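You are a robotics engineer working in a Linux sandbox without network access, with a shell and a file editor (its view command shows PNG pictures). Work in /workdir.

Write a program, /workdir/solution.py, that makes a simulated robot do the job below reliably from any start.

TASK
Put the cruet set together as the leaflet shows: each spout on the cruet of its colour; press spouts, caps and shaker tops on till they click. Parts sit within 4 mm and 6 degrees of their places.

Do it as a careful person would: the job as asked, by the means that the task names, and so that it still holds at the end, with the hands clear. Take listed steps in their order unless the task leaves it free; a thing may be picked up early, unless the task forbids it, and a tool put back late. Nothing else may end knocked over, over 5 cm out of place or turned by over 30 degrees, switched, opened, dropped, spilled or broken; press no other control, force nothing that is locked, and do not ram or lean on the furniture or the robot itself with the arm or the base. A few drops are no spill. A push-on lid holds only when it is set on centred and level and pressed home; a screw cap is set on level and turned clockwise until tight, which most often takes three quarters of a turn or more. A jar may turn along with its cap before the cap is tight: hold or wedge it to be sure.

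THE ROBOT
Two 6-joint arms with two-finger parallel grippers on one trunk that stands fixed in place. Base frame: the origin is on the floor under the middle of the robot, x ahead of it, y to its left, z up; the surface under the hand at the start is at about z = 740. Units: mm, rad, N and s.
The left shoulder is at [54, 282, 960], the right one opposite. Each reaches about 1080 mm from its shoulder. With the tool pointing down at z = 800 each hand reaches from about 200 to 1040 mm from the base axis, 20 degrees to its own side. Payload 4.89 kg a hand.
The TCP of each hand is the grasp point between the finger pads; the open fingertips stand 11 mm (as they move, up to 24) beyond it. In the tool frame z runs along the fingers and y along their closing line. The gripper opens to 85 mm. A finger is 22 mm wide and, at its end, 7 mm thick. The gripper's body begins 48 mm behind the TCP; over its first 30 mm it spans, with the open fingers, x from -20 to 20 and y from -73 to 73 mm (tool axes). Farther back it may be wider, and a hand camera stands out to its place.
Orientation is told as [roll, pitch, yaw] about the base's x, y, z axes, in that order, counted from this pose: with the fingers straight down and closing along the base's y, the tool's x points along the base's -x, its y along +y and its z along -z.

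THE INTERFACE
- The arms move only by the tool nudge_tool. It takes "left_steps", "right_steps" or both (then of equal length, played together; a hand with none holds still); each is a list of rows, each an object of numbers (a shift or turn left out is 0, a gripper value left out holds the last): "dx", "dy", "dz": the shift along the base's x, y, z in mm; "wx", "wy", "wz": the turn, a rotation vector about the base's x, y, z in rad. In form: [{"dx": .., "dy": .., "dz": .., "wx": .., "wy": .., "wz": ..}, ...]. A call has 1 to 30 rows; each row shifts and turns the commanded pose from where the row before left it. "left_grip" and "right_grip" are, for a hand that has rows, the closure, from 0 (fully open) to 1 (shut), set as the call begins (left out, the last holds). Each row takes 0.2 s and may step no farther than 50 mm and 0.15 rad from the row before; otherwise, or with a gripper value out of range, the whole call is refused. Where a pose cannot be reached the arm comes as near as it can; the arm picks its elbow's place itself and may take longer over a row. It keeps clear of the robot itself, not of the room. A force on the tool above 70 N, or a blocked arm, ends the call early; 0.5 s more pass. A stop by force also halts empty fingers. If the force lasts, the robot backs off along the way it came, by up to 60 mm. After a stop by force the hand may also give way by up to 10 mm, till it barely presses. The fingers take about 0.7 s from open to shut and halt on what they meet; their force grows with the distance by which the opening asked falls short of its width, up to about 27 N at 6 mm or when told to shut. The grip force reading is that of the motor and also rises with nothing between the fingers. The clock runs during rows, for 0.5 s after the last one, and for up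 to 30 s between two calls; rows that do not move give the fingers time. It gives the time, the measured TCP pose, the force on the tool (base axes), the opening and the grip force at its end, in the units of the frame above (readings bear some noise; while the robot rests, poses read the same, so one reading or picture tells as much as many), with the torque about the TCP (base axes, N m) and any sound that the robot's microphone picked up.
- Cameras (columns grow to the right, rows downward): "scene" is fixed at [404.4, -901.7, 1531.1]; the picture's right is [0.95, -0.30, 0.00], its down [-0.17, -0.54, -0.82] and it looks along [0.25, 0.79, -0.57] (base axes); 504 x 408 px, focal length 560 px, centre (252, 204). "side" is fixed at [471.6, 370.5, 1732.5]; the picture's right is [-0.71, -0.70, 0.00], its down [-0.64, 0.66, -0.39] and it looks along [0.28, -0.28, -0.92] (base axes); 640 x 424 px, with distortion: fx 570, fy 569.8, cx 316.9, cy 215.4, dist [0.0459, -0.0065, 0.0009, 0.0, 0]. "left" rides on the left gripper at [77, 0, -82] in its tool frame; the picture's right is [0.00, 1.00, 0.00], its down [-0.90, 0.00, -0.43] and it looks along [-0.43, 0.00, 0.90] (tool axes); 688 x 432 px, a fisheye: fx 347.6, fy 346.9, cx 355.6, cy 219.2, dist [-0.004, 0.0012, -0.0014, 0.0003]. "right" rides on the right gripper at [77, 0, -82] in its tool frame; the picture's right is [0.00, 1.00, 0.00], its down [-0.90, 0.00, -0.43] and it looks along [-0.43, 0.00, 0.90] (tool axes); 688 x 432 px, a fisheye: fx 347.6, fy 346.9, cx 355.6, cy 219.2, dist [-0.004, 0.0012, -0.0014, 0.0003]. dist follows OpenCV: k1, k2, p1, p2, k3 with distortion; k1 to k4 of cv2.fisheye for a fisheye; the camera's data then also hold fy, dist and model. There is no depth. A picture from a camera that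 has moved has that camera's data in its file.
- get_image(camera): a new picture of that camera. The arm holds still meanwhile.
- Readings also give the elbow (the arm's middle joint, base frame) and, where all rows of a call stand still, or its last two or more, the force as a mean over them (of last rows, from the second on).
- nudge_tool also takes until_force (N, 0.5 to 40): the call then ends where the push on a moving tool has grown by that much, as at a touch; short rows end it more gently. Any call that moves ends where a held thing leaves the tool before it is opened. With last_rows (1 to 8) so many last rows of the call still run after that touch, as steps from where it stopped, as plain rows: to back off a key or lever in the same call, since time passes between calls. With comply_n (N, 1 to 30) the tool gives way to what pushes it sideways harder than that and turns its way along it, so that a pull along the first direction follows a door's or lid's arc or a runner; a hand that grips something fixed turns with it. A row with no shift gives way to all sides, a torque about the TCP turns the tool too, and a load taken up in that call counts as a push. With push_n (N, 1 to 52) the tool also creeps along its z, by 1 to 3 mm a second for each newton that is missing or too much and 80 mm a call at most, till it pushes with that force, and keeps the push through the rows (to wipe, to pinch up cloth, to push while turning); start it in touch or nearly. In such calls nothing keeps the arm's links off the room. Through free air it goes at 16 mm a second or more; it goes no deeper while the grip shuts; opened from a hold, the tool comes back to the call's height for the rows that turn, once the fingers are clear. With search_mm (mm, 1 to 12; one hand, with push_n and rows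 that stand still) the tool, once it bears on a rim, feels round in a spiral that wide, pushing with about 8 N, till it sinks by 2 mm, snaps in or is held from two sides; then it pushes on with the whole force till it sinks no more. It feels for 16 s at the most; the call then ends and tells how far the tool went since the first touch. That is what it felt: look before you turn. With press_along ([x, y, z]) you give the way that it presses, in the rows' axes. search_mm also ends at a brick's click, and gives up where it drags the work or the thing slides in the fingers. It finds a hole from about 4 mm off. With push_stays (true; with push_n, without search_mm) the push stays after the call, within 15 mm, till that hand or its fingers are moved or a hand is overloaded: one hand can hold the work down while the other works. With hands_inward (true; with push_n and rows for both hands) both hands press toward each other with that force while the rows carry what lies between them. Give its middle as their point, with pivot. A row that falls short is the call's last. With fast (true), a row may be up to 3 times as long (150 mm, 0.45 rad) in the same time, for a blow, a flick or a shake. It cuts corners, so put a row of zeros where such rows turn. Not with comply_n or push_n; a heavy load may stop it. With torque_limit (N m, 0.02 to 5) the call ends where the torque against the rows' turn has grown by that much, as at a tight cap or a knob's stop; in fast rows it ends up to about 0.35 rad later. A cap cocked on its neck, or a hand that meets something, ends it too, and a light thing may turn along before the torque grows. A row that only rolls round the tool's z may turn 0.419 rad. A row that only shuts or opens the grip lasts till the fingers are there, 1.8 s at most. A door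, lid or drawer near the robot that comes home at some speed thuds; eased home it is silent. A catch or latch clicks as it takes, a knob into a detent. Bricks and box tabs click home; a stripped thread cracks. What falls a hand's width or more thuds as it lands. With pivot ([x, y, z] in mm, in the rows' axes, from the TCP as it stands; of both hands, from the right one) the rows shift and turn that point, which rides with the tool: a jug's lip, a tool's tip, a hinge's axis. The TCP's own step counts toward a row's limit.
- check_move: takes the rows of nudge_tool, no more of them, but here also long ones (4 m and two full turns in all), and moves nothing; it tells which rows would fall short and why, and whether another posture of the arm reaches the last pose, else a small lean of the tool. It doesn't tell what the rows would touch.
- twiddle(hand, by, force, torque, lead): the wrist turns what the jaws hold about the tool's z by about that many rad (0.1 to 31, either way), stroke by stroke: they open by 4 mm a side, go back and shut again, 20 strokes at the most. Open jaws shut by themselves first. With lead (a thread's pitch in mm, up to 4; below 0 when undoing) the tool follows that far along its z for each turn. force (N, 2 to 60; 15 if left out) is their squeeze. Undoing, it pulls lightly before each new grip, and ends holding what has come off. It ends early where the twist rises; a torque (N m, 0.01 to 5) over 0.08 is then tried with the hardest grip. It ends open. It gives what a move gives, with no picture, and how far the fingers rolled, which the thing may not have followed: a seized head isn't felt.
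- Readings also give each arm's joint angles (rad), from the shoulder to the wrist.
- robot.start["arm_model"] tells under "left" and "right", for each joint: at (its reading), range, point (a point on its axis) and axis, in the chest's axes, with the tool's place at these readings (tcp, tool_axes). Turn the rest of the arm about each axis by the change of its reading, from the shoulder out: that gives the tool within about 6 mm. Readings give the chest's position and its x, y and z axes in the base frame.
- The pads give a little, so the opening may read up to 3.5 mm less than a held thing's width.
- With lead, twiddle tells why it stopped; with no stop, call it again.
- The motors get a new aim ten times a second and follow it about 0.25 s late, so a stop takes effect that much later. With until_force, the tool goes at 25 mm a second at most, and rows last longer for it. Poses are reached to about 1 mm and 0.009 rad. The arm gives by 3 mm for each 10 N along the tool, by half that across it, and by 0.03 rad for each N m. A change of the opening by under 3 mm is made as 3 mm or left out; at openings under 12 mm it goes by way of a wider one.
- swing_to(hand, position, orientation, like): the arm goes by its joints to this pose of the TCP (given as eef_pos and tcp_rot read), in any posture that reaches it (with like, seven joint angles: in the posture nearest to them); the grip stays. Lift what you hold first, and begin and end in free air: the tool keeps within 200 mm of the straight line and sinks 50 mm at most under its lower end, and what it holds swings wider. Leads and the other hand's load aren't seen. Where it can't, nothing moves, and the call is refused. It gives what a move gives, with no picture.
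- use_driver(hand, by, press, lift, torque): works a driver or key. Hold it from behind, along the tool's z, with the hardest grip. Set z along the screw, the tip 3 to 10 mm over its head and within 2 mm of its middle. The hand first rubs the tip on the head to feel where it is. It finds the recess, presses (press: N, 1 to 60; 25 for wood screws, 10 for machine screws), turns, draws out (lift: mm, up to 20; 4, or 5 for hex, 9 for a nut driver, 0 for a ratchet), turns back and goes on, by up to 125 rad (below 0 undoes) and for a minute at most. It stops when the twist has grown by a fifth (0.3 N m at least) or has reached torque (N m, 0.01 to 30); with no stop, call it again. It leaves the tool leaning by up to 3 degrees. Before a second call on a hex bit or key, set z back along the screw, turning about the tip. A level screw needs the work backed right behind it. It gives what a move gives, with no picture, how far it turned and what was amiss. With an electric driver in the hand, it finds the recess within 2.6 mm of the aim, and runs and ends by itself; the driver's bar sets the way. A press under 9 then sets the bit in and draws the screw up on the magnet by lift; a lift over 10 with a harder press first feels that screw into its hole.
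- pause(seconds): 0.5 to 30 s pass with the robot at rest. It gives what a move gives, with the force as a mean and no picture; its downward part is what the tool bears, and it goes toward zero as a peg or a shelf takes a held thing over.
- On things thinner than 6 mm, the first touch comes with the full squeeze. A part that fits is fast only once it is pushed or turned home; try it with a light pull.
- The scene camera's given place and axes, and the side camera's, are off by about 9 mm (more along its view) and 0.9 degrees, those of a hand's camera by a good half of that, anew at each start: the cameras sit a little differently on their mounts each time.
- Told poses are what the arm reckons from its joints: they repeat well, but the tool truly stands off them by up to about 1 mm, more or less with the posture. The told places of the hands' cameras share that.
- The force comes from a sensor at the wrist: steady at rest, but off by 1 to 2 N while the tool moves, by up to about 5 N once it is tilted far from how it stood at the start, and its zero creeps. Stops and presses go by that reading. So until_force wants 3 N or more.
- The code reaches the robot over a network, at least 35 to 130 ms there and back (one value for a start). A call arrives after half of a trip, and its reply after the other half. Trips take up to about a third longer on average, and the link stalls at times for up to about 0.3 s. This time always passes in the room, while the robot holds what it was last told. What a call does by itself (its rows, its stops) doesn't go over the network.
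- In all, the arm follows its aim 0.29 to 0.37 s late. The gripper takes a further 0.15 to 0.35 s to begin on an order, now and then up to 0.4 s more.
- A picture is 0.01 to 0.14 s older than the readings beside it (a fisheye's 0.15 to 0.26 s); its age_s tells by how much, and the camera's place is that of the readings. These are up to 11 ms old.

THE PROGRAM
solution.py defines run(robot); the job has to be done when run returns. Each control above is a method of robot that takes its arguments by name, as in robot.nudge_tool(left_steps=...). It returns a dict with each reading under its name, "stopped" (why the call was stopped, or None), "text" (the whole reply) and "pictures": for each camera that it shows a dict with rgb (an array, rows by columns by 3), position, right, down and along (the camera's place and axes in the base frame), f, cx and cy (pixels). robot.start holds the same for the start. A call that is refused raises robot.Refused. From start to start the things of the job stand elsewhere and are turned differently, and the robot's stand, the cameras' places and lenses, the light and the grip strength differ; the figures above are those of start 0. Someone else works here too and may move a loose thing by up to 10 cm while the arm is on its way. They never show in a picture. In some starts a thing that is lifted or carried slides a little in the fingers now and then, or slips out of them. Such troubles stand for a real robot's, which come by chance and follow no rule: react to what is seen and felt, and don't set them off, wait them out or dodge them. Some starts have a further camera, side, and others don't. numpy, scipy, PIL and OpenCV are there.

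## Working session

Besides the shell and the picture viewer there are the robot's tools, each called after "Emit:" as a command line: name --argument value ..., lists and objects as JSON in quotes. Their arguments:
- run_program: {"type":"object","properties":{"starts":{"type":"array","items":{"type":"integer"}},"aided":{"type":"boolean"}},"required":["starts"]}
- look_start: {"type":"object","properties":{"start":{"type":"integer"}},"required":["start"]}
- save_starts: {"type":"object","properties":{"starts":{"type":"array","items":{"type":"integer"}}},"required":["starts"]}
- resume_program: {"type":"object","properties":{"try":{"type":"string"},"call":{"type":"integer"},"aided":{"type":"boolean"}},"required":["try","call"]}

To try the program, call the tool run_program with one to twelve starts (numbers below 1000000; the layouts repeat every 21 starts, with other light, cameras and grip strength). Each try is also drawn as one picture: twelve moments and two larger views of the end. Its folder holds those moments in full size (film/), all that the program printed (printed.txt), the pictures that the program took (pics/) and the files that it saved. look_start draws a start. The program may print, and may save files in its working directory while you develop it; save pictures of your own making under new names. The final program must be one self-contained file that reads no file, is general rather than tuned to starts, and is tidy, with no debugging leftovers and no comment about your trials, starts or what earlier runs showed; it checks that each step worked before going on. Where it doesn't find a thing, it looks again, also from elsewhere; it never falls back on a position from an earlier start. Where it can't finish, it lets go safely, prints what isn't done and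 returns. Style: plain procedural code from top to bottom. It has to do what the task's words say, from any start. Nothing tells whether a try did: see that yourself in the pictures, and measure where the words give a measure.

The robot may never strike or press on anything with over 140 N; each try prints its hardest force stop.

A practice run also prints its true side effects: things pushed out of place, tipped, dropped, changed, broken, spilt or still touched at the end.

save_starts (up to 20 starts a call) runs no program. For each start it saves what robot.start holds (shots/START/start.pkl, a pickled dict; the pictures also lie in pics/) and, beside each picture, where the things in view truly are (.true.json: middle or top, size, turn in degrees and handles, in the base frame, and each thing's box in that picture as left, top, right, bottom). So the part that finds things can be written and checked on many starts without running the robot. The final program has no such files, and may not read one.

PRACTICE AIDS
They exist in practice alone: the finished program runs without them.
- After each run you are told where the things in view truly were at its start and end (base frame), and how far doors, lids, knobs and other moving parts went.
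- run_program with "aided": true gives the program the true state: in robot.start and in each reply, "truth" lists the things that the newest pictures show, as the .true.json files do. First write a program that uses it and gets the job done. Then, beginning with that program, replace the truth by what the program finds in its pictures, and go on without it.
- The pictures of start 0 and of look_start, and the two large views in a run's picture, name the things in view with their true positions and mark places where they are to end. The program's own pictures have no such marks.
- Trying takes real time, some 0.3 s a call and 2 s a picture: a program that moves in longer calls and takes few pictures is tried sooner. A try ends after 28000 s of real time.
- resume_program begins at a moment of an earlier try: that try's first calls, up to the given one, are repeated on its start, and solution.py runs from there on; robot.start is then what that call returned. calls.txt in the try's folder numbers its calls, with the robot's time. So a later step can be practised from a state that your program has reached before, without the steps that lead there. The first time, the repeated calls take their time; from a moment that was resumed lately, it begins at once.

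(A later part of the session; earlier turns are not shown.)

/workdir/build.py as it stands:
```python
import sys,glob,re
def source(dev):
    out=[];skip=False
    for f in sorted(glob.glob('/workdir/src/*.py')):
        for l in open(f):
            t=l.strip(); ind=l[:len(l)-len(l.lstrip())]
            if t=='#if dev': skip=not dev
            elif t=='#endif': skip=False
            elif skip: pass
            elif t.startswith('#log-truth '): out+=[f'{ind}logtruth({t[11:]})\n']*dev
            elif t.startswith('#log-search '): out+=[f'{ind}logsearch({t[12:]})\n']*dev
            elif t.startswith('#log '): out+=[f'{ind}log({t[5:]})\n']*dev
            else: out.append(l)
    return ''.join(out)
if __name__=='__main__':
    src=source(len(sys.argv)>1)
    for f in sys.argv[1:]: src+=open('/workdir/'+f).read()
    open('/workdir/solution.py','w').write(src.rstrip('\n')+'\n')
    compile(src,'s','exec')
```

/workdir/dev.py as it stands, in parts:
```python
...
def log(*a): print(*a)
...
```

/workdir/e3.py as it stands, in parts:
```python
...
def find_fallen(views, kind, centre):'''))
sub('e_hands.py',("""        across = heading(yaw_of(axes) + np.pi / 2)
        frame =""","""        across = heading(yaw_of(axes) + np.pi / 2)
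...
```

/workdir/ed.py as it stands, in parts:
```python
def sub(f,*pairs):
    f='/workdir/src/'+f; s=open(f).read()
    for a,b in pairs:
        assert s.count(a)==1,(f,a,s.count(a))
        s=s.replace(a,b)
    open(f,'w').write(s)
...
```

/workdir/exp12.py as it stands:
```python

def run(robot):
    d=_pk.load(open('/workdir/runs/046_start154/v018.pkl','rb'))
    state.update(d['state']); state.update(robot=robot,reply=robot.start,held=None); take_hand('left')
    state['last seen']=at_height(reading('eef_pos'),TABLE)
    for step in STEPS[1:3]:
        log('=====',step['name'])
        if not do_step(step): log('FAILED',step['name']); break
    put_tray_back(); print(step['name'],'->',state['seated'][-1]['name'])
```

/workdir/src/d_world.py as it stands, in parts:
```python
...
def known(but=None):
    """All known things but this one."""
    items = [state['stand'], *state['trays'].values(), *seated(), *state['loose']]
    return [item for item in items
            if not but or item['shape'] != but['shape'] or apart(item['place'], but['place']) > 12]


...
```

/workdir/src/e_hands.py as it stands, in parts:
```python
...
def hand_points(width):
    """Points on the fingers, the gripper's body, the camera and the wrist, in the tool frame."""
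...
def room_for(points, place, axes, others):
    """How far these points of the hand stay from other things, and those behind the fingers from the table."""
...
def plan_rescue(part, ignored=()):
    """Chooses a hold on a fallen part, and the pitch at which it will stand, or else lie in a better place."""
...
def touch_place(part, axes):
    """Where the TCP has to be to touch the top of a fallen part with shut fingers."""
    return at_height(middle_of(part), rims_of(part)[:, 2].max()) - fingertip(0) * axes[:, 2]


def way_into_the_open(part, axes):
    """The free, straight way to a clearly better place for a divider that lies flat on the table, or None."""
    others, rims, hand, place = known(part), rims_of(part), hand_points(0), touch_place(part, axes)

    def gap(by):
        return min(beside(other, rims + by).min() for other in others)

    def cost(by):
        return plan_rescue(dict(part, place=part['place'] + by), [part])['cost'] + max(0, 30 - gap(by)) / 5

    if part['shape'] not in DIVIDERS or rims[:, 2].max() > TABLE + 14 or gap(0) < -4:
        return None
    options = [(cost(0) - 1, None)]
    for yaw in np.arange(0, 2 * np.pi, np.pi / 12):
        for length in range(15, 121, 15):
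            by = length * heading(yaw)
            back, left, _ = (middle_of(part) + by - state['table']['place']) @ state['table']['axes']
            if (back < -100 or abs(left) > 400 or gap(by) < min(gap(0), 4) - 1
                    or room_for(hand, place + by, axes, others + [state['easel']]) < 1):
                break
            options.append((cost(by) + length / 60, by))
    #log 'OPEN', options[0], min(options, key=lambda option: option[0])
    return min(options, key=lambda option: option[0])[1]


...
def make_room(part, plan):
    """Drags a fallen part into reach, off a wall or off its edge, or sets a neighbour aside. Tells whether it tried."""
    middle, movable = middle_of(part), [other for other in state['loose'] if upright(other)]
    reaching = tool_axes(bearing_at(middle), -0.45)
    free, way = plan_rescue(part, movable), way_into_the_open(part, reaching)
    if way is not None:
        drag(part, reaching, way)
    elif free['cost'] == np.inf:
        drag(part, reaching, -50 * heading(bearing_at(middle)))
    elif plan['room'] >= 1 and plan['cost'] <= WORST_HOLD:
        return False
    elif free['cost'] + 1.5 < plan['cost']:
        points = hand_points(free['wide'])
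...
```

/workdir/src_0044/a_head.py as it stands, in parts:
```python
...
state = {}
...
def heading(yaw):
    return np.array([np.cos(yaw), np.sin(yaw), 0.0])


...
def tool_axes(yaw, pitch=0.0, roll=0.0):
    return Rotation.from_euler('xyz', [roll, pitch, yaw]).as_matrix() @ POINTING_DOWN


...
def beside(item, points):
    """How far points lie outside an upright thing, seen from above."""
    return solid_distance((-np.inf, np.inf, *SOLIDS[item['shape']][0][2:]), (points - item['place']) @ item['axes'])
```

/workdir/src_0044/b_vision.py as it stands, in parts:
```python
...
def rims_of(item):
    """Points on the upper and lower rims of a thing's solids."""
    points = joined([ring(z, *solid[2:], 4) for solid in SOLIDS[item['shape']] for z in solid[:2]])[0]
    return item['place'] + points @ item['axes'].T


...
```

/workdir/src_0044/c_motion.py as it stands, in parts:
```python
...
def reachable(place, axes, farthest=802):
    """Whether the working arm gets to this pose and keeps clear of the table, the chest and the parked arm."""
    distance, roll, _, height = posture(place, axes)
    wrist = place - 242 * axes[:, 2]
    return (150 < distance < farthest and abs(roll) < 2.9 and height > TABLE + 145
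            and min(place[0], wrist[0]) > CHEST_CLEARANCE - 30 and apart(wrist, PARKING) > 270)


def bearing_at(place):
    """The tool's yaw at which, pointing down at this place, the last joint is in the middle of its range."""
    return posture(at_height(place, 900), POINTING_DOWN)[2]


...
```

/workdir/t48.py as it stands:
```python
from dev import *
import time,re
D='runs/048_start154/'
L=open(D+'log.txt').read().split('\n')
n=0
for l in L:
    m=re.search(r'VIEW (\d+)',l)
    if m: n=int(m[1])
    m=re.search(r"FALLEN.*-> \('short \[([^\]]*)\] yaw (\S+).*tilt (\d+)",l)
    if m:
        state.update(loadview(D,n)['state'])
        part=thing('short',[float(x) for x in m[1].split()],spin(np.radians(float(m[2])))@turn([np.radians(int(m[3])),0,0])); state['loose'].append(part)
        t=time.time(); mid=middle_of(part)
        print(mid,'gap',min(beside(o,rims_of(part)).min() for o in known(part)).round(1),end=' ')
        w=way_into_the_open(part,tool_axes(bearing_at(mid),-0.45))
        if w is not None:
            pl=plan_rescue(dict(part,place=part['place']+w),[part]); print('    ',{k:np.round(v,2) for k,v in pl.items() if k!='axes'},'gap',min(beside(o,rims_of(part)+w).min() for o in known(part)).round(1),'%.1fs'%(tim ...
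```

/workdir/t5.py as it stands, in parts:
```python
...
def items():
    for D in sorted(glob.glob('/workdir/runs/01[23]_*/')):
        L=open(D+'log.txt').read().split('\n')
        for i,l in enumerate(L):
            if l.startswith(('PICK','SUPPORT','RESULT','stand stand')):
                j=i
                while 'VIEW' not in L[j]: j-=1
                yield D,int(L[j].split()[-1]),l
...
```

```bash
cd /workdir && cat >> t48.py <<'E'
        if abs(mid[0]-986.98)<.1:
            ax=tool_axes(bearing_at(mid),-0.45); pl0=touch_place(part,ax)
            for deg in (-135,-120,-105,-90,-75,-60,-45):
                for ln in (15,30,45):
                    by=ln*heading(np.radians(deg)); p=plan_rescue(dict(part,place=part['place']+by),[part])
                    print(deg,ln,'gaps',[round(beside(o,rims_of(part)+by).min()) for o in known(part)][:4],'hand',[round(room_for(hand_points(0),pl0+by,ax,[o]),1) for o in known(part)[:3]+[state['easel']]],'cost',round(p['cost'],1),round(p['room'],1), ((mid+by-state['table']['place'])@state['table']['axes']).round())
E
python3 t48.py | tail -24
```

```text
[986.98 266.82 742.16] gap 15.4 OPEN (np.float64(3.6453719229673203), None) (np.float64(3.6453719229673203), None)
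-135 15 gaps [57, 299, 14, 175] hand [np.float64(2.3), np.float64(25.9), np.float64(6.3), np.float64(25.9)] cost 1.7 1.3 [ 68. 193.   2.]
-135 30 gaps [42, 284, 13, 161] hand [np.float64(1.3), np.float64(25.9), np.float64(5.2), np.float64(25.9)] cost 1.8 1.1 [ 68. 178.   2.]
-135 45 gaps [28, 269, 11, 146] hand [np.float64(-2.0), np.float64(25.9), np.float64(9.0), np.float64(25.9)] cost 1.2 3.1 [ 69. 163.   2.]
-120 15 gaps [58, 299, 18, 177] hand [np.float64(2.0), np.float64(25.9), np.float64(10.2), np.float64(25.9)] cost 1.3 1.4 [ 72. 194.   2.]
-120 30 gaps [46, 284, 20, 164] hand [np.float64(-2.0), np.float64(25.9), np.float64(11.7), np.float64(25.9)] cost 0.7 4.0 [ 76. 179.   2.]
-120 45 gaps [33, 270, 23, 151] hand [np.float64(-2.0), np.float64(25.9), np.float64(17.5), np.float64(25.9)] cost 0.7 7.2 [ 80. 165.   2.]
-105 15 gaps [61, 300, 22, 179] hand [np.float64(-1.0), np.float64(25.9), np.float64(11.7), np.float64(25.9)] cost 0.7 3.2 [ 75. 195.   2.]
-105 30 gaps [51, 287, 28, 169] hand [np.float64(-2.0), np.float64(25.9), np.float64(17.8), np.float64(25.9)] cost 0.7 6.0 [ 83. 183.   2.]
-105 45 gaps [40, 274, 34, 158] hand [np.float64(-2.0), np.float64(25.9), np.float64(24.7), np.float64(25.9)] cost 0.7 11.5 [ 91. 170.   2.]
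-90 15 gaps [64, 303, 25, 182] hand [np.float64(-2.0), np.float64(25.9), np.float64(14.8), np.float64(25.9)] cost 0.7 3.2 [ 78. 198.   2.]
-90 30 gaps [57, 292, 35, 175] hand [np.float64(-2.0), np.float64(25.9), np.float64(21.9), np.float64(25.9)] cost 1.2 10.4 [ 89. 188.   2.]
-90 45 gaps [50, 281, 44, 168] hand [np.float64(-2.0), np.float64(25.9), np.float64(25.9), np.float64(25.9)] cost 1.7 9.6 [100. 177.   2.]
-75 15 gaps [68, 306, 28, 186] hand [np.float64(-2.0), np.float64(25.9), np.float64(17.4), np.float64(25.9)] cost 1.2 5.1 [ 80. 201.   2.]
-75 30 gaps [64, 298, 40, 182] hand [np.float64(-2.0), np.float64(25.9), np.float64(24.8), np.float64(25.9)] cost inf -inf [ 94. 194.   2.]
-75 45 gaps [61, 290, 52, 179] hand [np.float64(-2.0), np.float64(25.9), np.float64(25.9), np.float64(25.9)] cost inf -inf [107. 187.   2.]
-60 15 gaps [72, 309, 29, 190] hand [np.float64(0.2), np.float64(25.9), np.float64(18.2), np.float64(25.9)] cost 1.7 6.8 [ 82. 205.   2.]
-60 30 gaps [72, 305, 44, 190] hand [np.float64(0.6), np.float64(25.9), np.float64(25.9), np.float64(25.9)] cost inf -inf [ 96. 201.   2.]
-60 45 gaps [72, 301, 58, 191] hand [np.float64(1.0), np.float64(25.9), np.float64(25.9), np.float64(25.9)] cost inf -inf [111. 198.   2.]
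-45 15 gaps [75, 313, 30, 194] hand [np.float64(4.0), np.float64(25.9), np.float64(18.2), np.float64(25.9)] cost inf -inf [ 82. 209.   2.]
-45 30 gaps [80, 313, 45, 198] hand [np.float64(7.0), np.float64(25.9), np.float64(25.9), np.float64(25.9)] cost inf -inf [ 97. 209.   2.]
-45 45 gaps [84, 312, 60, 202] hand [np.float64(8.8), np.float64(25.9), np.float64(25.9), np.float64(25.9)] cost inf -inf [112. 210.   2.]
[978.76 273.81 742.57] gap 0.1 OPEN (np.float64(9.206060981525695), None) (np.float64(4.9537610349521515), array([ 10.61, -10.61,   0.  ]))
     {'place': array([984.65, 257.59, 766.29]), 'pitch': np.float64(0.0), 'width': np.float64(34.1), 'wide': np.float64(44.1), 'room': np.float64(1.29), 'cost': np.float64(1.71)} gap 15.0 0.5s
```

```bash
cd /workdir && python3 - <<'E'
from ed import sub
sub('e_hands.py',
('''    reaching = tool_axes(bearing_at(middle), -0.45)
''','''    for pitch in (-0.15, -0.3, -0.45):
        reaching = tool_axes(bearing_at(middle), pitch)
        if reachable(touch_place(part, reaching), reaching, 790):
            break
'''),
('''            if (back < -100 or abs(left) > 400 or gap(by) < min(gap(0), 4) - 1
''','''            if (back < -100 or abs(left) > 400 or gap(by) < min(gap(0), 4) - 1 or not reachable(place + by, axes, 810)
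'''))
E
python3 - <<'E'
s=open('/workdir/t48.py').read()
s=s[:s.index("        if abs(mid[0]-986.98)")]
s=s.replace("        w=way_into_the_open(part,tool_axes(bearing_at(mid),-0.45))","""        for pitch in (-0.15,-0.3,-0.45):
            ax=tool_axes(bearing_at(mid),pitch)
            if reachable(touch_place(part,ax),ax,790): break
        print(pitch,end=' '); w=way_into_the_open(part,ax)""")
open('/workdir/t48.py','w').write(s)
E
python3 t48.py | sed 's/np.float64//g' | cut -c1-200; sed -n '/^def posture/,/^def bearing_at/p' src/c_motion.py
```

```text
[1023.14  301.59  741.74] gap 1.7 -0.3 OPEN ((inf), None) ((inf), None)
[983.45 300.73 742.28] gap -0.6 -0.15 OPEN ((9.563768536495349), None) ((1.707254859084359), array([ -0., -45.,   0.]))
     {'place': array([978.77, 249.96, 766.28]), 'pitch': (0.0), 'width': (34.19), 'wide': (54.19), 'room': (5.91), 'cost': (0.73)} gap 28.9 0.8s
[993.93 291.76 742.92] gap 13.3 -0.3 OPEN ((4.052152106384746), None) ((1.4786540434975766), array([-11.65, -43.47,   0.  ]))
     {'place': array([977.73, 242.67, 766.3 ]), 'pitch': (0.0), 'width': (34.0), 'wide': (54.0), 'room': (9.81), 'cost': (0.73)} gap 33.0 1.0s
[994.48 292.08 742.42] gap 10.8 -0.3 OPEN ((5.356757942227888), None) ((1.4786540434975775), array([-11.65, -43.47,   0.  ]))
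     {'place': array([978.22, 242.84, 766.3 ]), 'pitch': (0.0), 'width': (34.0), 'wide': (54.0), 'room': (7.6), 'cost': (0.73)} gap 30.3 0.9s
[1003.7   284.39  743.14] gap 22.9 -0.3 OPEN ((2.1554486948153655), None) ((1.4786540434975766), array([-22.5 , -38.97,   0.  ]))
     {'place': array([976.72, 239.83, 766.29]), 'pitch': (0.0), 'width': (34.1), 'wide': (54.1), 'room': (8.24), 'cost': (0.73)} gap 31.2 0.9s
[960.95 283.23 742.61] gap -1.5 -0.15 OPEN ((9.490113796064637), None) ((1.4786540434975766), array([ 11.65, -43.47,   0.  ]))
     {'place': array([967.72, 234.3 , 766.29]), 'pitch': (0.0), 'width': (34.1), 'wide': (54.1), 'room': (11.4), 'cost': (0.73)} gap 36.3 1.4s
[977.08 273.63 742.67] gap 2.8 -0.15 OPEN ((8.069446939522102), None) ((1.4786540434975757), array([ -0., -45.,   0.]))
     {'place': array([972.47, 222.96, 766.3 ]), 'pitch': (0.0), 'width': (34.0), 'wide': (54.0), 'room': (9.42), 'cost': (0.73)} gap 31.7 0.7s
[986.98 266.82 742.16] gap 15.4 -0.3 OPEN ((3.6453719229673203), None) ((1.4786540434975757), array([-11.65, -43.47,   0.  ]))
     {'place': array([970.63, 217.56, 766.3 ]), 'pitch': (0.0), 'width': (34.0), 'wide': (54.0), 'room': (11.49), 'cost': (0.73)} gap 34.2 1.0s
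[978.76 273.81 742.57] gap 0.1 -0.15 OPEN ((9.206060981525695), None) ((1.6744259692673018), array([ -0., -45.,   0.]))
     {'place': array([974.04, 223.19, 766.29]), 'pitch': (0.0), 'width': (34.1), 'wide': (54.1), 'room': (7.37), 'cost': (0.73)} gap 29.0 0.8s
def posture(place, axes):
    """For a tool pose: the wrist's distance from the shoulder, the last joint's angle, the heading, the wrist's z."""
    side = 1 if state['hand'] == 'left' else -1
    wrist = place - 242 * axes[:, 2] - state['shoulder']
    bearing = np.arctan2(wrist[1], wrist[0]) + side * np.arcsin(min(1.0, 134 / np.hypot(*wrist[:2])))
    link = np.cross(axes[:, 2], heading(bearing + np.pi / 2))
    link /= np.linalg.norm(link)
    wrist = wrist - 100 * link
    roll = np.arctan2(np.cross(link, axes[:, 0]) @ axes[:, 2], -link @ axes[:, 0])
    return np.hypot(wrist @ heading(bearing), wrist[2]), roll, bearing, wrist[2] + state['shoulder'][2]


def reachable(place, axes, farthest=802):
    """Whether the working arm gets to this pose and keeps clear of the table, the chest and the parked arm."""
    distance, roll, _, height = posture(place, axes)
    wrist = place - 242 * axes[:, 2]
    return (150 < distance < farthest and abs(roll) < 2.9 and height > TABLE + 145
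            and min(place[0], wrist[0]) > CHEST_CLEARANCE - 30 and apart(wrist, PARKING) > 270)


def bearing_at(place):
```

```bash
cd /workdir && python3 build.py hooks.py exp12.py
```

```text
(no output)
```

Emit:
resume_program --try "045_start154" --call 52 --aided true

```text
start 154: the program ran to its end; ended at 312 s after 85 calls; force stops 0; side effects: none; picture: runs/049_start154/film.png
truly, at the start (base frame, mm): marble cruet stand middle [805.0, 136.0, 763.0], turned -151.0 degrees; short divider middle [1010.0, 379.0, 761.0], turned -125.0 degrees; short divider middle [1055.0, 348.0, 761.0], turned -125.0 degrees; long divider middle [1100.0, 316.0, 761.0], turned -125.0 degrees; brown soy cruet middle [700.0, -39.0, 788.0], turned -133.0 degrees; blue vinegar cruet middle [645.0, -97.0, 788.0], turned -133.0 degrees; yellow patis cruet middle [590.0, -156.0, 788.0], turned -133.0 degrees; red ketchup cruet middle [642.0, 16.0, 788.0], turned -133.0 degrees; square salt shaker middle [587.0, -42.0, 788.0], turned -133.0 degrees; square pepper shaker middle [532.0, -101.0, 788.0], turned -133.0 degrees; brown cruet spout middle [491.0, 8.0, 760.0], turned -133.0 degrees; white spout cap middle [964.0, 502.0, 752.0], turned -125.0 degrees; blue cruet spout middle [570.0, 93.0, 760.0], turned -133.0 degrees; white spout cap middle [936.0, 462.0, 752.0], turned -125.0 degrees; yellow cruet spout middle [472.0, -80.0, 760.0], turned 58.0 degrees; white spout cap middle [907.0, 421.0, 752.0], turned -125.0 degrees
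truly, at the end (base frame, mm): marble cruet stand middle [805.0, 136.0, 763.0], turned -151.0 degrees; short divider middle [780.0, 123.0, 769.0], turned 119.0 degrees; short divider middle [829.0, 149.0, 769.0], turned 119.0 degrees; long divider middle [804.0, 136.0, 769.0], turned -152.0 degrees; brown soy cruet middle [700.0, -39.0, 788.0], turned -133.0 degrees; blue vinegar cruet middle [645.0, -97.0, 788.0], turned -133.0 degrees; yellow patis cruet middle [590.0, -156.0, 788.0], turned -133.0 degrees; red ketchup cruet middle [642.0, 16.0, 788.0], turned -133.0 degrees; square salt shaker middle [587.0, -42.0, 788.0], turned -133.0 degrees; square pepper shaker middle [532.0, -101.0, 788.0], turned -133.0 degrees; brown cruet spout middle [491.0, 8.0, 760.0], turned -133.0 degrees; white spout cap middle [964.0, 501.0, 752.0], turned -125.0 degrees; blue cruet spout middle [570.0, 93.0, 760.0], turned -133.0 degrees; white spout cap middle [935.0, 460.0, 752.0], turned -125.0 degrees; yellow cruet spout middle [472.0, -80.0, 760.0], turned 58.0 degrees; white spout cap middle [906.0, 420.0, 752.0], turned -125.0 degrees
long divider -> long divider
```

```bash
cd /workdir; cp -r src src_0049; cat exp9.py; grep -v "VIEW\|fallen?\|LOOSE\|  #" runs/049_start154/log.txt | sed 's/np.float64//g' | cut -c1-170 | head -24; python3 - <<'E'
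import glob,re,collections
C=collections.defaultdict(collections.Counter)
for r in ('024','025','026','034','041','046'):
  for f in glob.glob(f'runs/{r}*/log.txt'):
    for blk in open(f).read().split('===== ')[1:]:
        name=blk.split('\n')[0]; k=name.split()[-1] if 'divider' not in name else 'divider'
        C[k][len(re.findall(r'^TOUCH',blk,re.M))]+=1
for k,c in C.items(): print(k,sorted(c.items()))
E
(timeout 550 python3 t14.py 034 046 > o14.txt 2>&1; cat o14.txt)
```

```text
# practice harness: opens the fingers on the way to the seat at the first try of some steps
_pick=pick_up; _DROPPED=set(); _R={}
def pick_up(part,plan):
    ok=_pick(part,plan); step=state['cur']
    if ok and step['name'] not in _DROPPED and step['name'] in DROPS and kind_of(part)==kind_of(step):
        _DROPPED.add(step['name'])
        rng=_R.setdefault('r',np.random.default_rng(int(abs(state['stand']['place'][0])*10)))
        h=clear_height(); f=rng.uniform(*DROPS[step['name']]); seat=seat_for(step,support_of(step))
        way=at_height(seat['place']-state['place'],0)
        goal=state['place']+max(f,0)*way
        travel(drawn_in(at_height(goal,h),state['axes']),state['axes'],h)
        held=state['held']; state['held']=None; p=reading('eef_pos')
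        shift(way*0.15,step=12,**grip(GRIPS[step['shape']][1]+8)); send([np.zeros(6)]*3)
        state['last seen']=at_height(reading('eef_pos')+0.1*way,TABLE); log('DROP',round(f,2),p)
        return False
    return ok
_do=do_step
def do_step(step):
    state['cur']=step
    if step['name'] not in ONLY: return True
    if step['on']!='stand' and step['on'] not in [p['name'] for p in state['seated']]: return True
    ok=_do(step)
    if not ok: log('FAILED',step['name'])
    return ok
DROPS={'short divider 1':(-0.2,0.3),'short divider 2':(-0.2,0.6),'long divider':(-0.2,0.4)}
ONLY=list(DROPS)
def report(): print([p['name'] for p in state['seated']])
===== short divider 2
TRAY grey tray [915.73 443.97 740.14] yaw 54.4 score 0.60 n 496 [-0.43 -0.57  0.  ]
FALLEN short [1006.43  311.53  742.95] yaw 53.4 score 0.26 n 211 -> ('short [1009.44  311.89  742.12] yaw 52.5 score 0.30 n 460', 'middle', array([1022.93,  301.55,  742.
SURVEYED [907.6 294.  740. ] [('short divide', [1022.0, 301.0, 743.0], 90)]
OPEN (inf, None) (5.35, array([ -60.  , -103.92,    0.  ]))
DRAG [ -60.   -103.92    0.  ]
RESCUE False
TRAY grey tray [915.67 444.06 740.14] yaw 54.4 score 0.59 n 542 [-0.06  0.1   0.  ]
FALLEN short [953.82 218.07 743.34] yaw 52.7 score 0.34 n 440 -> ('short [954.15 218.52 744.37] yaw 52.9 score 0.32 n 729', 'middle', array([967.7 , 208.26, 744.12]), 'ti
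SURVEYED [1009.44  311.89  742.12] [('short divide', [968.0, 208.0, 743.0], 90)]
OPEN (2.94, None) (2.94, None)
RESCUE (array([963.59, 202.83, 766.29]), array([-0.  , -0.3 ,  0.92]), {'pitch': 0.0, 'width': 34.08, 'wide': 54.08, 'room': 14.49, 'cost': 0.73})
SETDOWN 4.5 [619.3  180.17 785.54] [0. 0. 0.] (498.15, 0.18, -0.18, 1027.54)
PLAN {'yaw': 0.00, 'pitch': 0, 'along': 0, 'turn': 3.14, 'cost': 0.53}
PICK short [620.24 180.69 740.14] yaw -0.3 score 0.29 n 153 [0.94 0.52 0.  ]
HELD 0.50 n 115 [ 0.19  0.27 -0.31] yaw -0.14
stand stand [805.02 135.75 740.14] yaw 28.4 score 0.45 n 566 [-0.05  0.07  0.  ]
TOUCH short divider 2 -0.4 [ 0.34  0.27 -0.41]
   TRUTH short divider [829.0, 149.0, 769.0] 119.0 tilt 0 off [ 0.2  -1.14 -0.26]
RESULT short [830.13 149.11 752.14] yaw -61.6 score 0.30 n 194 [0.47 0.06 0.  ]
===== long divider
PLAN {'yaw': 3.14, 'pitch': 0.3, 'along': 0, 'turn': 0.00, 'cost': 1.84}
PICK long [1005.22  379.96  744.14] yaw 54.4 score 0.53 n 190 [0.33 0.16 0.  ]
HELD 0.41 n 160 [ 0.08 -0.28 -0.14] yaw 0.02
divider [(0, 2), (1, 112), (2, 10), (7, 1)]
bottle [(0, 1), (1, 234)]
top [(1, 78)]
spout [(1, 156)]
cap [(1, 155), (6, 1)]
end [(0, 42)]
034_start100 19 15 [] min {'short': 0.43, 'long': 0.49, 'bottle': 0.28, 'top': 0.35, 'spout': 0.24, 'cap': 0.28} 8s
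034_start101 19 15 [] min {'short': 0.36, 'long': 0.45, 'bottle': 0.29, 'top': 0.29, 'spout': 0.29, 'cap': 0.3} 8s
034_start102 19 15 [] min {'short': 0.43, 'long': 0.48, 'bottle': 0.29, 'top': 0.33, 'spout': 0.28, 'cap': 0.25} 8s
034_start103 19 15 [] min {'short': 0.41, 'long': 0.43, 'bottle': 0.28, 'top': 0.3, 'spout': 0.25, 'cap': 0.37} 9s
034_start105 19 15 [] min {'short': 0.45, 'long': 0.48, 'bottle': 0.32, 'top': 0.29, 'spout': 0.25, 'cap': 0.39} 8s
034_start93 19 15 [] min {'short': 0.44, 'long': 0.44, 'bottle': 0.32, 'top': 0.42, 'spout': 0.25, 'cap': 0.33} 9s
034_start94 19 15 [] min {'short': 0.42, 'long': 0.42, 'bottle': 0.27, 'top': 0.41, 'spout': 0.22, 'cap': 0.39} 8s
034_start95 19 15 [] min {'short': 0.42, 'long': 0.43, 'bottle': 0.28, 'top': 0.33, 'spout': 0.22, 'cap': 0.37} 9s
034_start96 19 15 [] min {'short': 0.37, 'long': 0.45, 'bottle': 0.31, 'top': 0.33, 'spout': 0.26, 'cap': 0.34} 8s
034_start97 19 15 [] min {'short': 0.39, 'long': 0.41, 'bottle': 0.28, 'top': 0.22, 'spout': 0.27, 'cap': 0.41} 8s
034_start98 19 15 [] min {'short': 0.41, 'long': 0.46, 'bottle': 0.23, 'top': 0.3, 'spout': 0.28, 'cap': 0.29} 8s
034_start99 19 15 [] min {'short': 0.44, 'long': 0.46, 'bottle': 0.31, 'top': 0.33, 'spout': 0.27, 'cap': 0.32} 8s
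046_start154 19 15 [] min {'short': 0.43, 'long': 0.45, 'bottle': 0.28, 'top': 0.27, 'spout': 0.23, 'cap': 0.1} 8s
```

```bash
cd /workdir && sed -i "s/^DROPS=.*/DROPS={'short divider 2':(-0.1,0.5),'long divider':(-0.1,0.4)}/; s/^ONLY=.*/ONLY=['short divider 1']+list(DROPS)/" exp9.py && python3 build.py hooks.py exp9.py
```

```text
(no output)
```

Emit:
run_program --starts '[87,89,91,92]' --aided true

```text
start 87: the program ran to its end; ended at 247 s after 123 calls; force stops 0; side effects: none; picture: runs/050_start87/film.png
truly, at the start (base frame, mm): marble cruet stand middle [448.0, 520.0, 763.0], turned -92.0 degrees; short divider middle [461.0, 810.0, 761.0], turned -101.0 degrees; short divider middle [515.0, 799.0, 761.0], turned -101.0 degrees; long divider middle [569.0, 789.0, 761.0], turned -101.0 degrees; brown soy cruet middle [532.0, 332.0, 788.0], turned -88.0 degrees; blue vinegar cruet middle [535.0, 252.0, 788.0], turned -88.0 degrees; yellow patis cruet middle [539.0, 172.0, 788.0], turned -88.0 degrees; red ketchup cruet middle [452.0, 329.0, 788.0], turned -88.0 degrees; square salt shaker middle [467.0, 245.0, 788.0], turned 89.0 degrees; square pepper shaker middle [459.0, 169.0, 788.0], turned -88.0 degrees; brown cruet spout middle [352.0, 215.0, 760.0], turned -88.0 degrees; white spout cap middle [368.0, 903.0, 752.0], turned -101.0 degrees; blue cruet spout middle [347.0, 331.0, 760.0], turned -88.0 degrees; white spout cap middle [359.0, 854.0, 752.0], turned -101.0 degrees; yellow cruet spout middle [397.0, 167.0, 760.0], turned -173.0 degrees; white spout cap middle [350.0, 805.0, 752.0], turned -101.0 degrees
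truly, at the end (base frame, mm): marble cruet stand middle [448.0, 520.0, 763.0], turned -92.0 degrees; short divider middle [446.0, 491.0, 769.0], turned 178.0 degrees; short divider middle [448.0, 547.0, 769.0], turned -2.0 degrees; long divider middle [448.0, 519.0, 769.0], turned -92.0 degrees; brown soy cruet middle [532.0, 332.0, 788.0], turned -88.0 degrees; blue vinegar cruet middle [535.0, 252.0, 788.0], turned -88.0 degrees; yellow patis cruet middle [539.0, 172.0, 788.0], turned -88.0 degrees; red ketchup cruet middle [452.0, 329.0, 788.0], turned -88.0 degrees; square salt shaker middle [467.0, 245.0, 788.0], turned 89.0 degrees; square pepper shaker middle [459.0, 169.0, 788.0], turned -88.0 degrees; brown cruet spout middle [352.0, 215.0, 760.0], turned -88.0 degrees; white spout cap middle [368.0, 903.0, 752.0], turned -101.0 degrees; blue cruet spout middle [347.0, 331.0, 760.0], turned -88.0 degrees; white spout cap middle [359.0, 854.0, 752.0], turned -101.0 degrees; yellow cruet spout middle [397.0, 167.0, 760.0], turned -173.0 degrees; white spout cap middle [350.0, 805.0, 752.0], turned -101.0 degrees
['short divider 1', 'short divider 2', 'long divider']

start 89: the program ran to its end; ended at 648 s after 198 calls; force stops 0; side effects: none; picture: runs/050_start89/film.png
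truly, at the start (base frame, mm): marble cruet stand middle [839.0, 172.0, 763.0], turned 164.0 degrees; short divider middle [1020.0, 394.0, 761.0], turned -133.0 degrees; short divider middle [1060.0, 357.0, 761.0], turned -133.0 degrees; long divider middle [1101.0, 320.0, 761.0], turned -133.0 degrees; brown soy cruet middle [739.0, -9.0, 788.0], turned -135.0 degrees; blue vinegar cruet middle [682.0, -65.0, 788.0], turned -135.0 degrees; yellow patis cruet middle [625.0, -121.0, 788.0], turned -135.0 degrees; red ketchup cruet middle [682.0, 48.0, 788.0], turned -135.0 degrees; square salt shaker middle [620.0, -17.0, 788.0], turned 51.0 degrees; square pepper shaker middle [569.0, -65.0, 788.0], turned -135.0 degrees; brown cruet spout middle [465.0, 28.0, 760.0], turned 128.0 degrees; white spout cap middle [992.0, 523.0, 752.0], turned -133.0 degrees; blue cruet spout middle [613.0, 127.0, 760.0], turned -135.0 degrees; white spout cap middle [958.0, 486.0, 752.0], turned -133.0 degrees; yellow cruet spout middle [516.0, -27.0, 760.0], turned 120.0 degrees; white spout cap middle [924.0, 449.0, 752.0], turned -133.0 degrees
truly, at the end (base frame, mm): marble cruet stand middle [839.0, 172.0, 763.0], turned 164.0 degrees; short divider middle [866.0, 164.0, 769.0], turned -105.0 degrees; short divider middle [811.0, 179.0, 769.0], turned -106.0 degrees; long divider middle [1076.0, 327.0, 753.0], turned -132.0 degrees; brown soy cruet middle [739.0, -9.0, 788.0], turned -135.0 degrees; blue vinegar cruet middle [682.0, -65.0, 788.0], turned -135.0 degrees; yellow patis cruet middle [625.0, -121.0, 788.0], turned -135.0 degrees; red ketchup cruet middle [682.0, 48.0, 788.0], turned -135.0 degrees; square salt shaker middle [620.0, -17.0, 788.0], turned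 51.0 degrees; square pepper shaker middle [569.0, -65.0, 788.0], turned -135.0 degrees; brown cruet spout middle [465.0, 28.0, 760.0], turned 128.0 degrees; white spout cap middle [992.0, 523.0, 752.0], turned -132.0 degrees; blue cruet spout middle [613.0, 127.0, 760.0], turned -135.0 degrees; white spout cap middle [958.0, 486.0, 752.0], turned -132.0 degrees; yellow cruet spout middle [516.0, -27.0, 760.0], turned 120.0 degrees; white spout cap middle [924.0, 449.0, 752.0], turned -132.0 degrees
['short divider 1', 'short divider 2']

start 91: the program ran to its end; ended at 302 s after 154 calls; force stops 0; side effects: none; picture: runs/050_start91/film.png
truly, at the start (base frame, mm): marble cruet stand middle [805.0, 136.0, 763.0], turned -151.0 degrees; short divider middle [1010.0, 379.0, 761.0], turned -125.0 degrees; short divider middle [1055.0, 348.0, 761.0], turned -125.0 degrees; long divider middle [1100.0, 316.0, 761.0], turned -125.0 degrees; brown soy cruet middle [700.0, -39.0, 788.0], turned -133.0 degrees; blue vinegar cruet middle [645.0, -97.0, 788.0], turned -133.0 degrees; yellow patis cruet middle [590.0, -156.0, 788.0], turned -133.0 degrees; red ketchup cruet middle [642.0, 16.0, 788.0], turned -133.0 degrees; square salt shaker middle [587.0, -42.0, 788.0], turned -133.0 degrees; square pepper shaker middle [532.0, -101.0, 788.0], turned -133.0 degrees; brown cruet spout middle [491.0, 8.0, 760.0], turned -133.0 degrees; white spout cap middle [964.0, 502.0, 752.0], turned -125.0 degrees; blue cruet spout middle [570.0, 93.0, 760.0], turned -133.0 degrees; white spout cap middle [936.0, 462.0, 752.0], turned -125.0 degrees; yellow cruet spout middle [472.0, -80.0, 760.0], turned 58.0 degrees; white spout cap middle [907.0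, 421.0, 752.0], turned -125.0 degrees
truly, at the end (base frame, mm): marble cruet stand middle [805.0, 136.0, 763.0], turned -151.0 degrees; short divider middle [780.0, 123.0, 769.0], turned 118.0 degrees; short divider middle [829.0, 149.0, 769.0], turned -61.0 degrees; long divider middle [804.0, 135.0, 769.0], turned -152.0 degrees; brown soy cruet middle [700.0, -39.0, 788.0], turned -133.0 degrees; blue vinegar cruet middle [645.0, -97.0, 788.0], turned -133.0 degrees; yellow patis cruet middle [590.0, -156.0, 788.0], turned -133.0 degrees; red ketchup cruet middle [642.0, 16.0, 788.0], turned -133.0 degrees; square salt shaker middle [587.0, -42.0, 788.0], turned -133.0 degrees; square pepper shaker middle [532.0, -101.0, 788.0], turned -133.0 degrees; brown cruet spout middle [491.0, 8.0, 760.0], turned -133.0 degrees; white spout cap middle [965.0, 501.0, 752.0], turned -126.0 degrees; blue cruet spout middle [570.0, 93.0, 760.0], turned -133.0 degrees; white spout cap middle [936.0, 460.0, 752.0], turned -125.0 degrees; yellow cruet spout middle [472.0, -80.0, 760.0], turned 58.0 degrees; white spout cap middle [906.0, 420.0, 752.0], turned -126.0 degrees
['short divider 1', 'short divider 2', 'long divider']

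start 92: the program ran to its end; ended at 319 s after 159 calls; force stops 0; side effects: none; picture: runs/050_start92/film.png
truly, at the start (base frame, mm): marble cruet stand middle [800.0, 58.0, 763.0], turned 121.0 degrees; short divider middle [1013.0, 295.0, 761.0], turned -140.0 degrees; short divider middle [1048.0, 252.0, 761.0], turned -140.0 degrees; long divider middle [1083.0, 210.0, 761.0], turned -140.0 degrees; brown soy cruet middle [705.0, -112.0, 788.0], turned -130.0 degrees; blue vinegar cruet middle [653.0, -173.0, 788.0], turned -130.0 degrees; yellow patis cruet middle [601.0, -234.0, 788.0], turned -130.0 degrees; red ketchup cruet middle [644.0, -60.0, 788.0], turned -130.0 degrees; square salt shaker middle [592.0, -121.0, 788.0], turned -130.0 degrees; square pepper shaker middle [540.0, -182.0, 788.0], turned -130.0 degrees; brown cruet spout middle [494.0, -75.0, 760.0], turned -130.0 degrees; white spout cap middle [1002.0, 426.0, 752.0], turned -140.0 degrees; blue cruet spout middle [569.0, 13.0, 760.0], turned -130.0 degrees; white spout cap middle [963.0, 394.0, 752.0], turned -140.0 degrees; yellow cruet spout middle [456.0, -119.0, 760.0], turned -130.0 degrees; white spout cap middle [925.0, 362.0, 752.0], turned -140.0 degrees
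truly, at the end (base frame, mm): marble cruet stand middle [800.0, 58.0, 763.0], turned 121.0 degrees; short divider middle [814.0, 34.0, 769.0], turned -148.0 degrees; short divider middle [785.0, 82.0, 769.0], turned -148.0 degrees; long divider middle [800.0, 58.0, 769.0], turned -59.0 degrees; brown soy cruet middle [705.0, -112.0, 788.0], turned -130.0 degrees; blue vinegar cruet middle [653.0, -173.0, 788.0], turned -130.0 degrees; yellow patis cruet middle [601.0, -234.0, 788.0], turned -130.0 degrees; red ketchup cruet middle [644.0, -60.0, 788.0], turned -130.0 degrees; square salt shaker middle [592.0, -121.0, 788.0], turned -130.0 degrees; square pepper shaker middle [540.0, -182.0, 788.0], turned -130.0 degrees; brown cruet spout middle [494.0, -75.0, 760.0], turned -130.0 degrees; white spout cap middle [1001.0, 428.0, 752.0], turned -140.0 degrees; blue cruet spout middle [569.0, 13.0, 760.0], turned -130.0 degrees; white spout cap middle [963.0, 395.0, 752.0], turned -140.0 degrees; yellow cruet spout middle [456.0, -119.0, 760.0], turned -130.0 degrees; white spout cap middle [925.0, 363.0, 752.0], turned -140.0 degrees
['short divider 1', 'short divider 2', 'long divider']
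```

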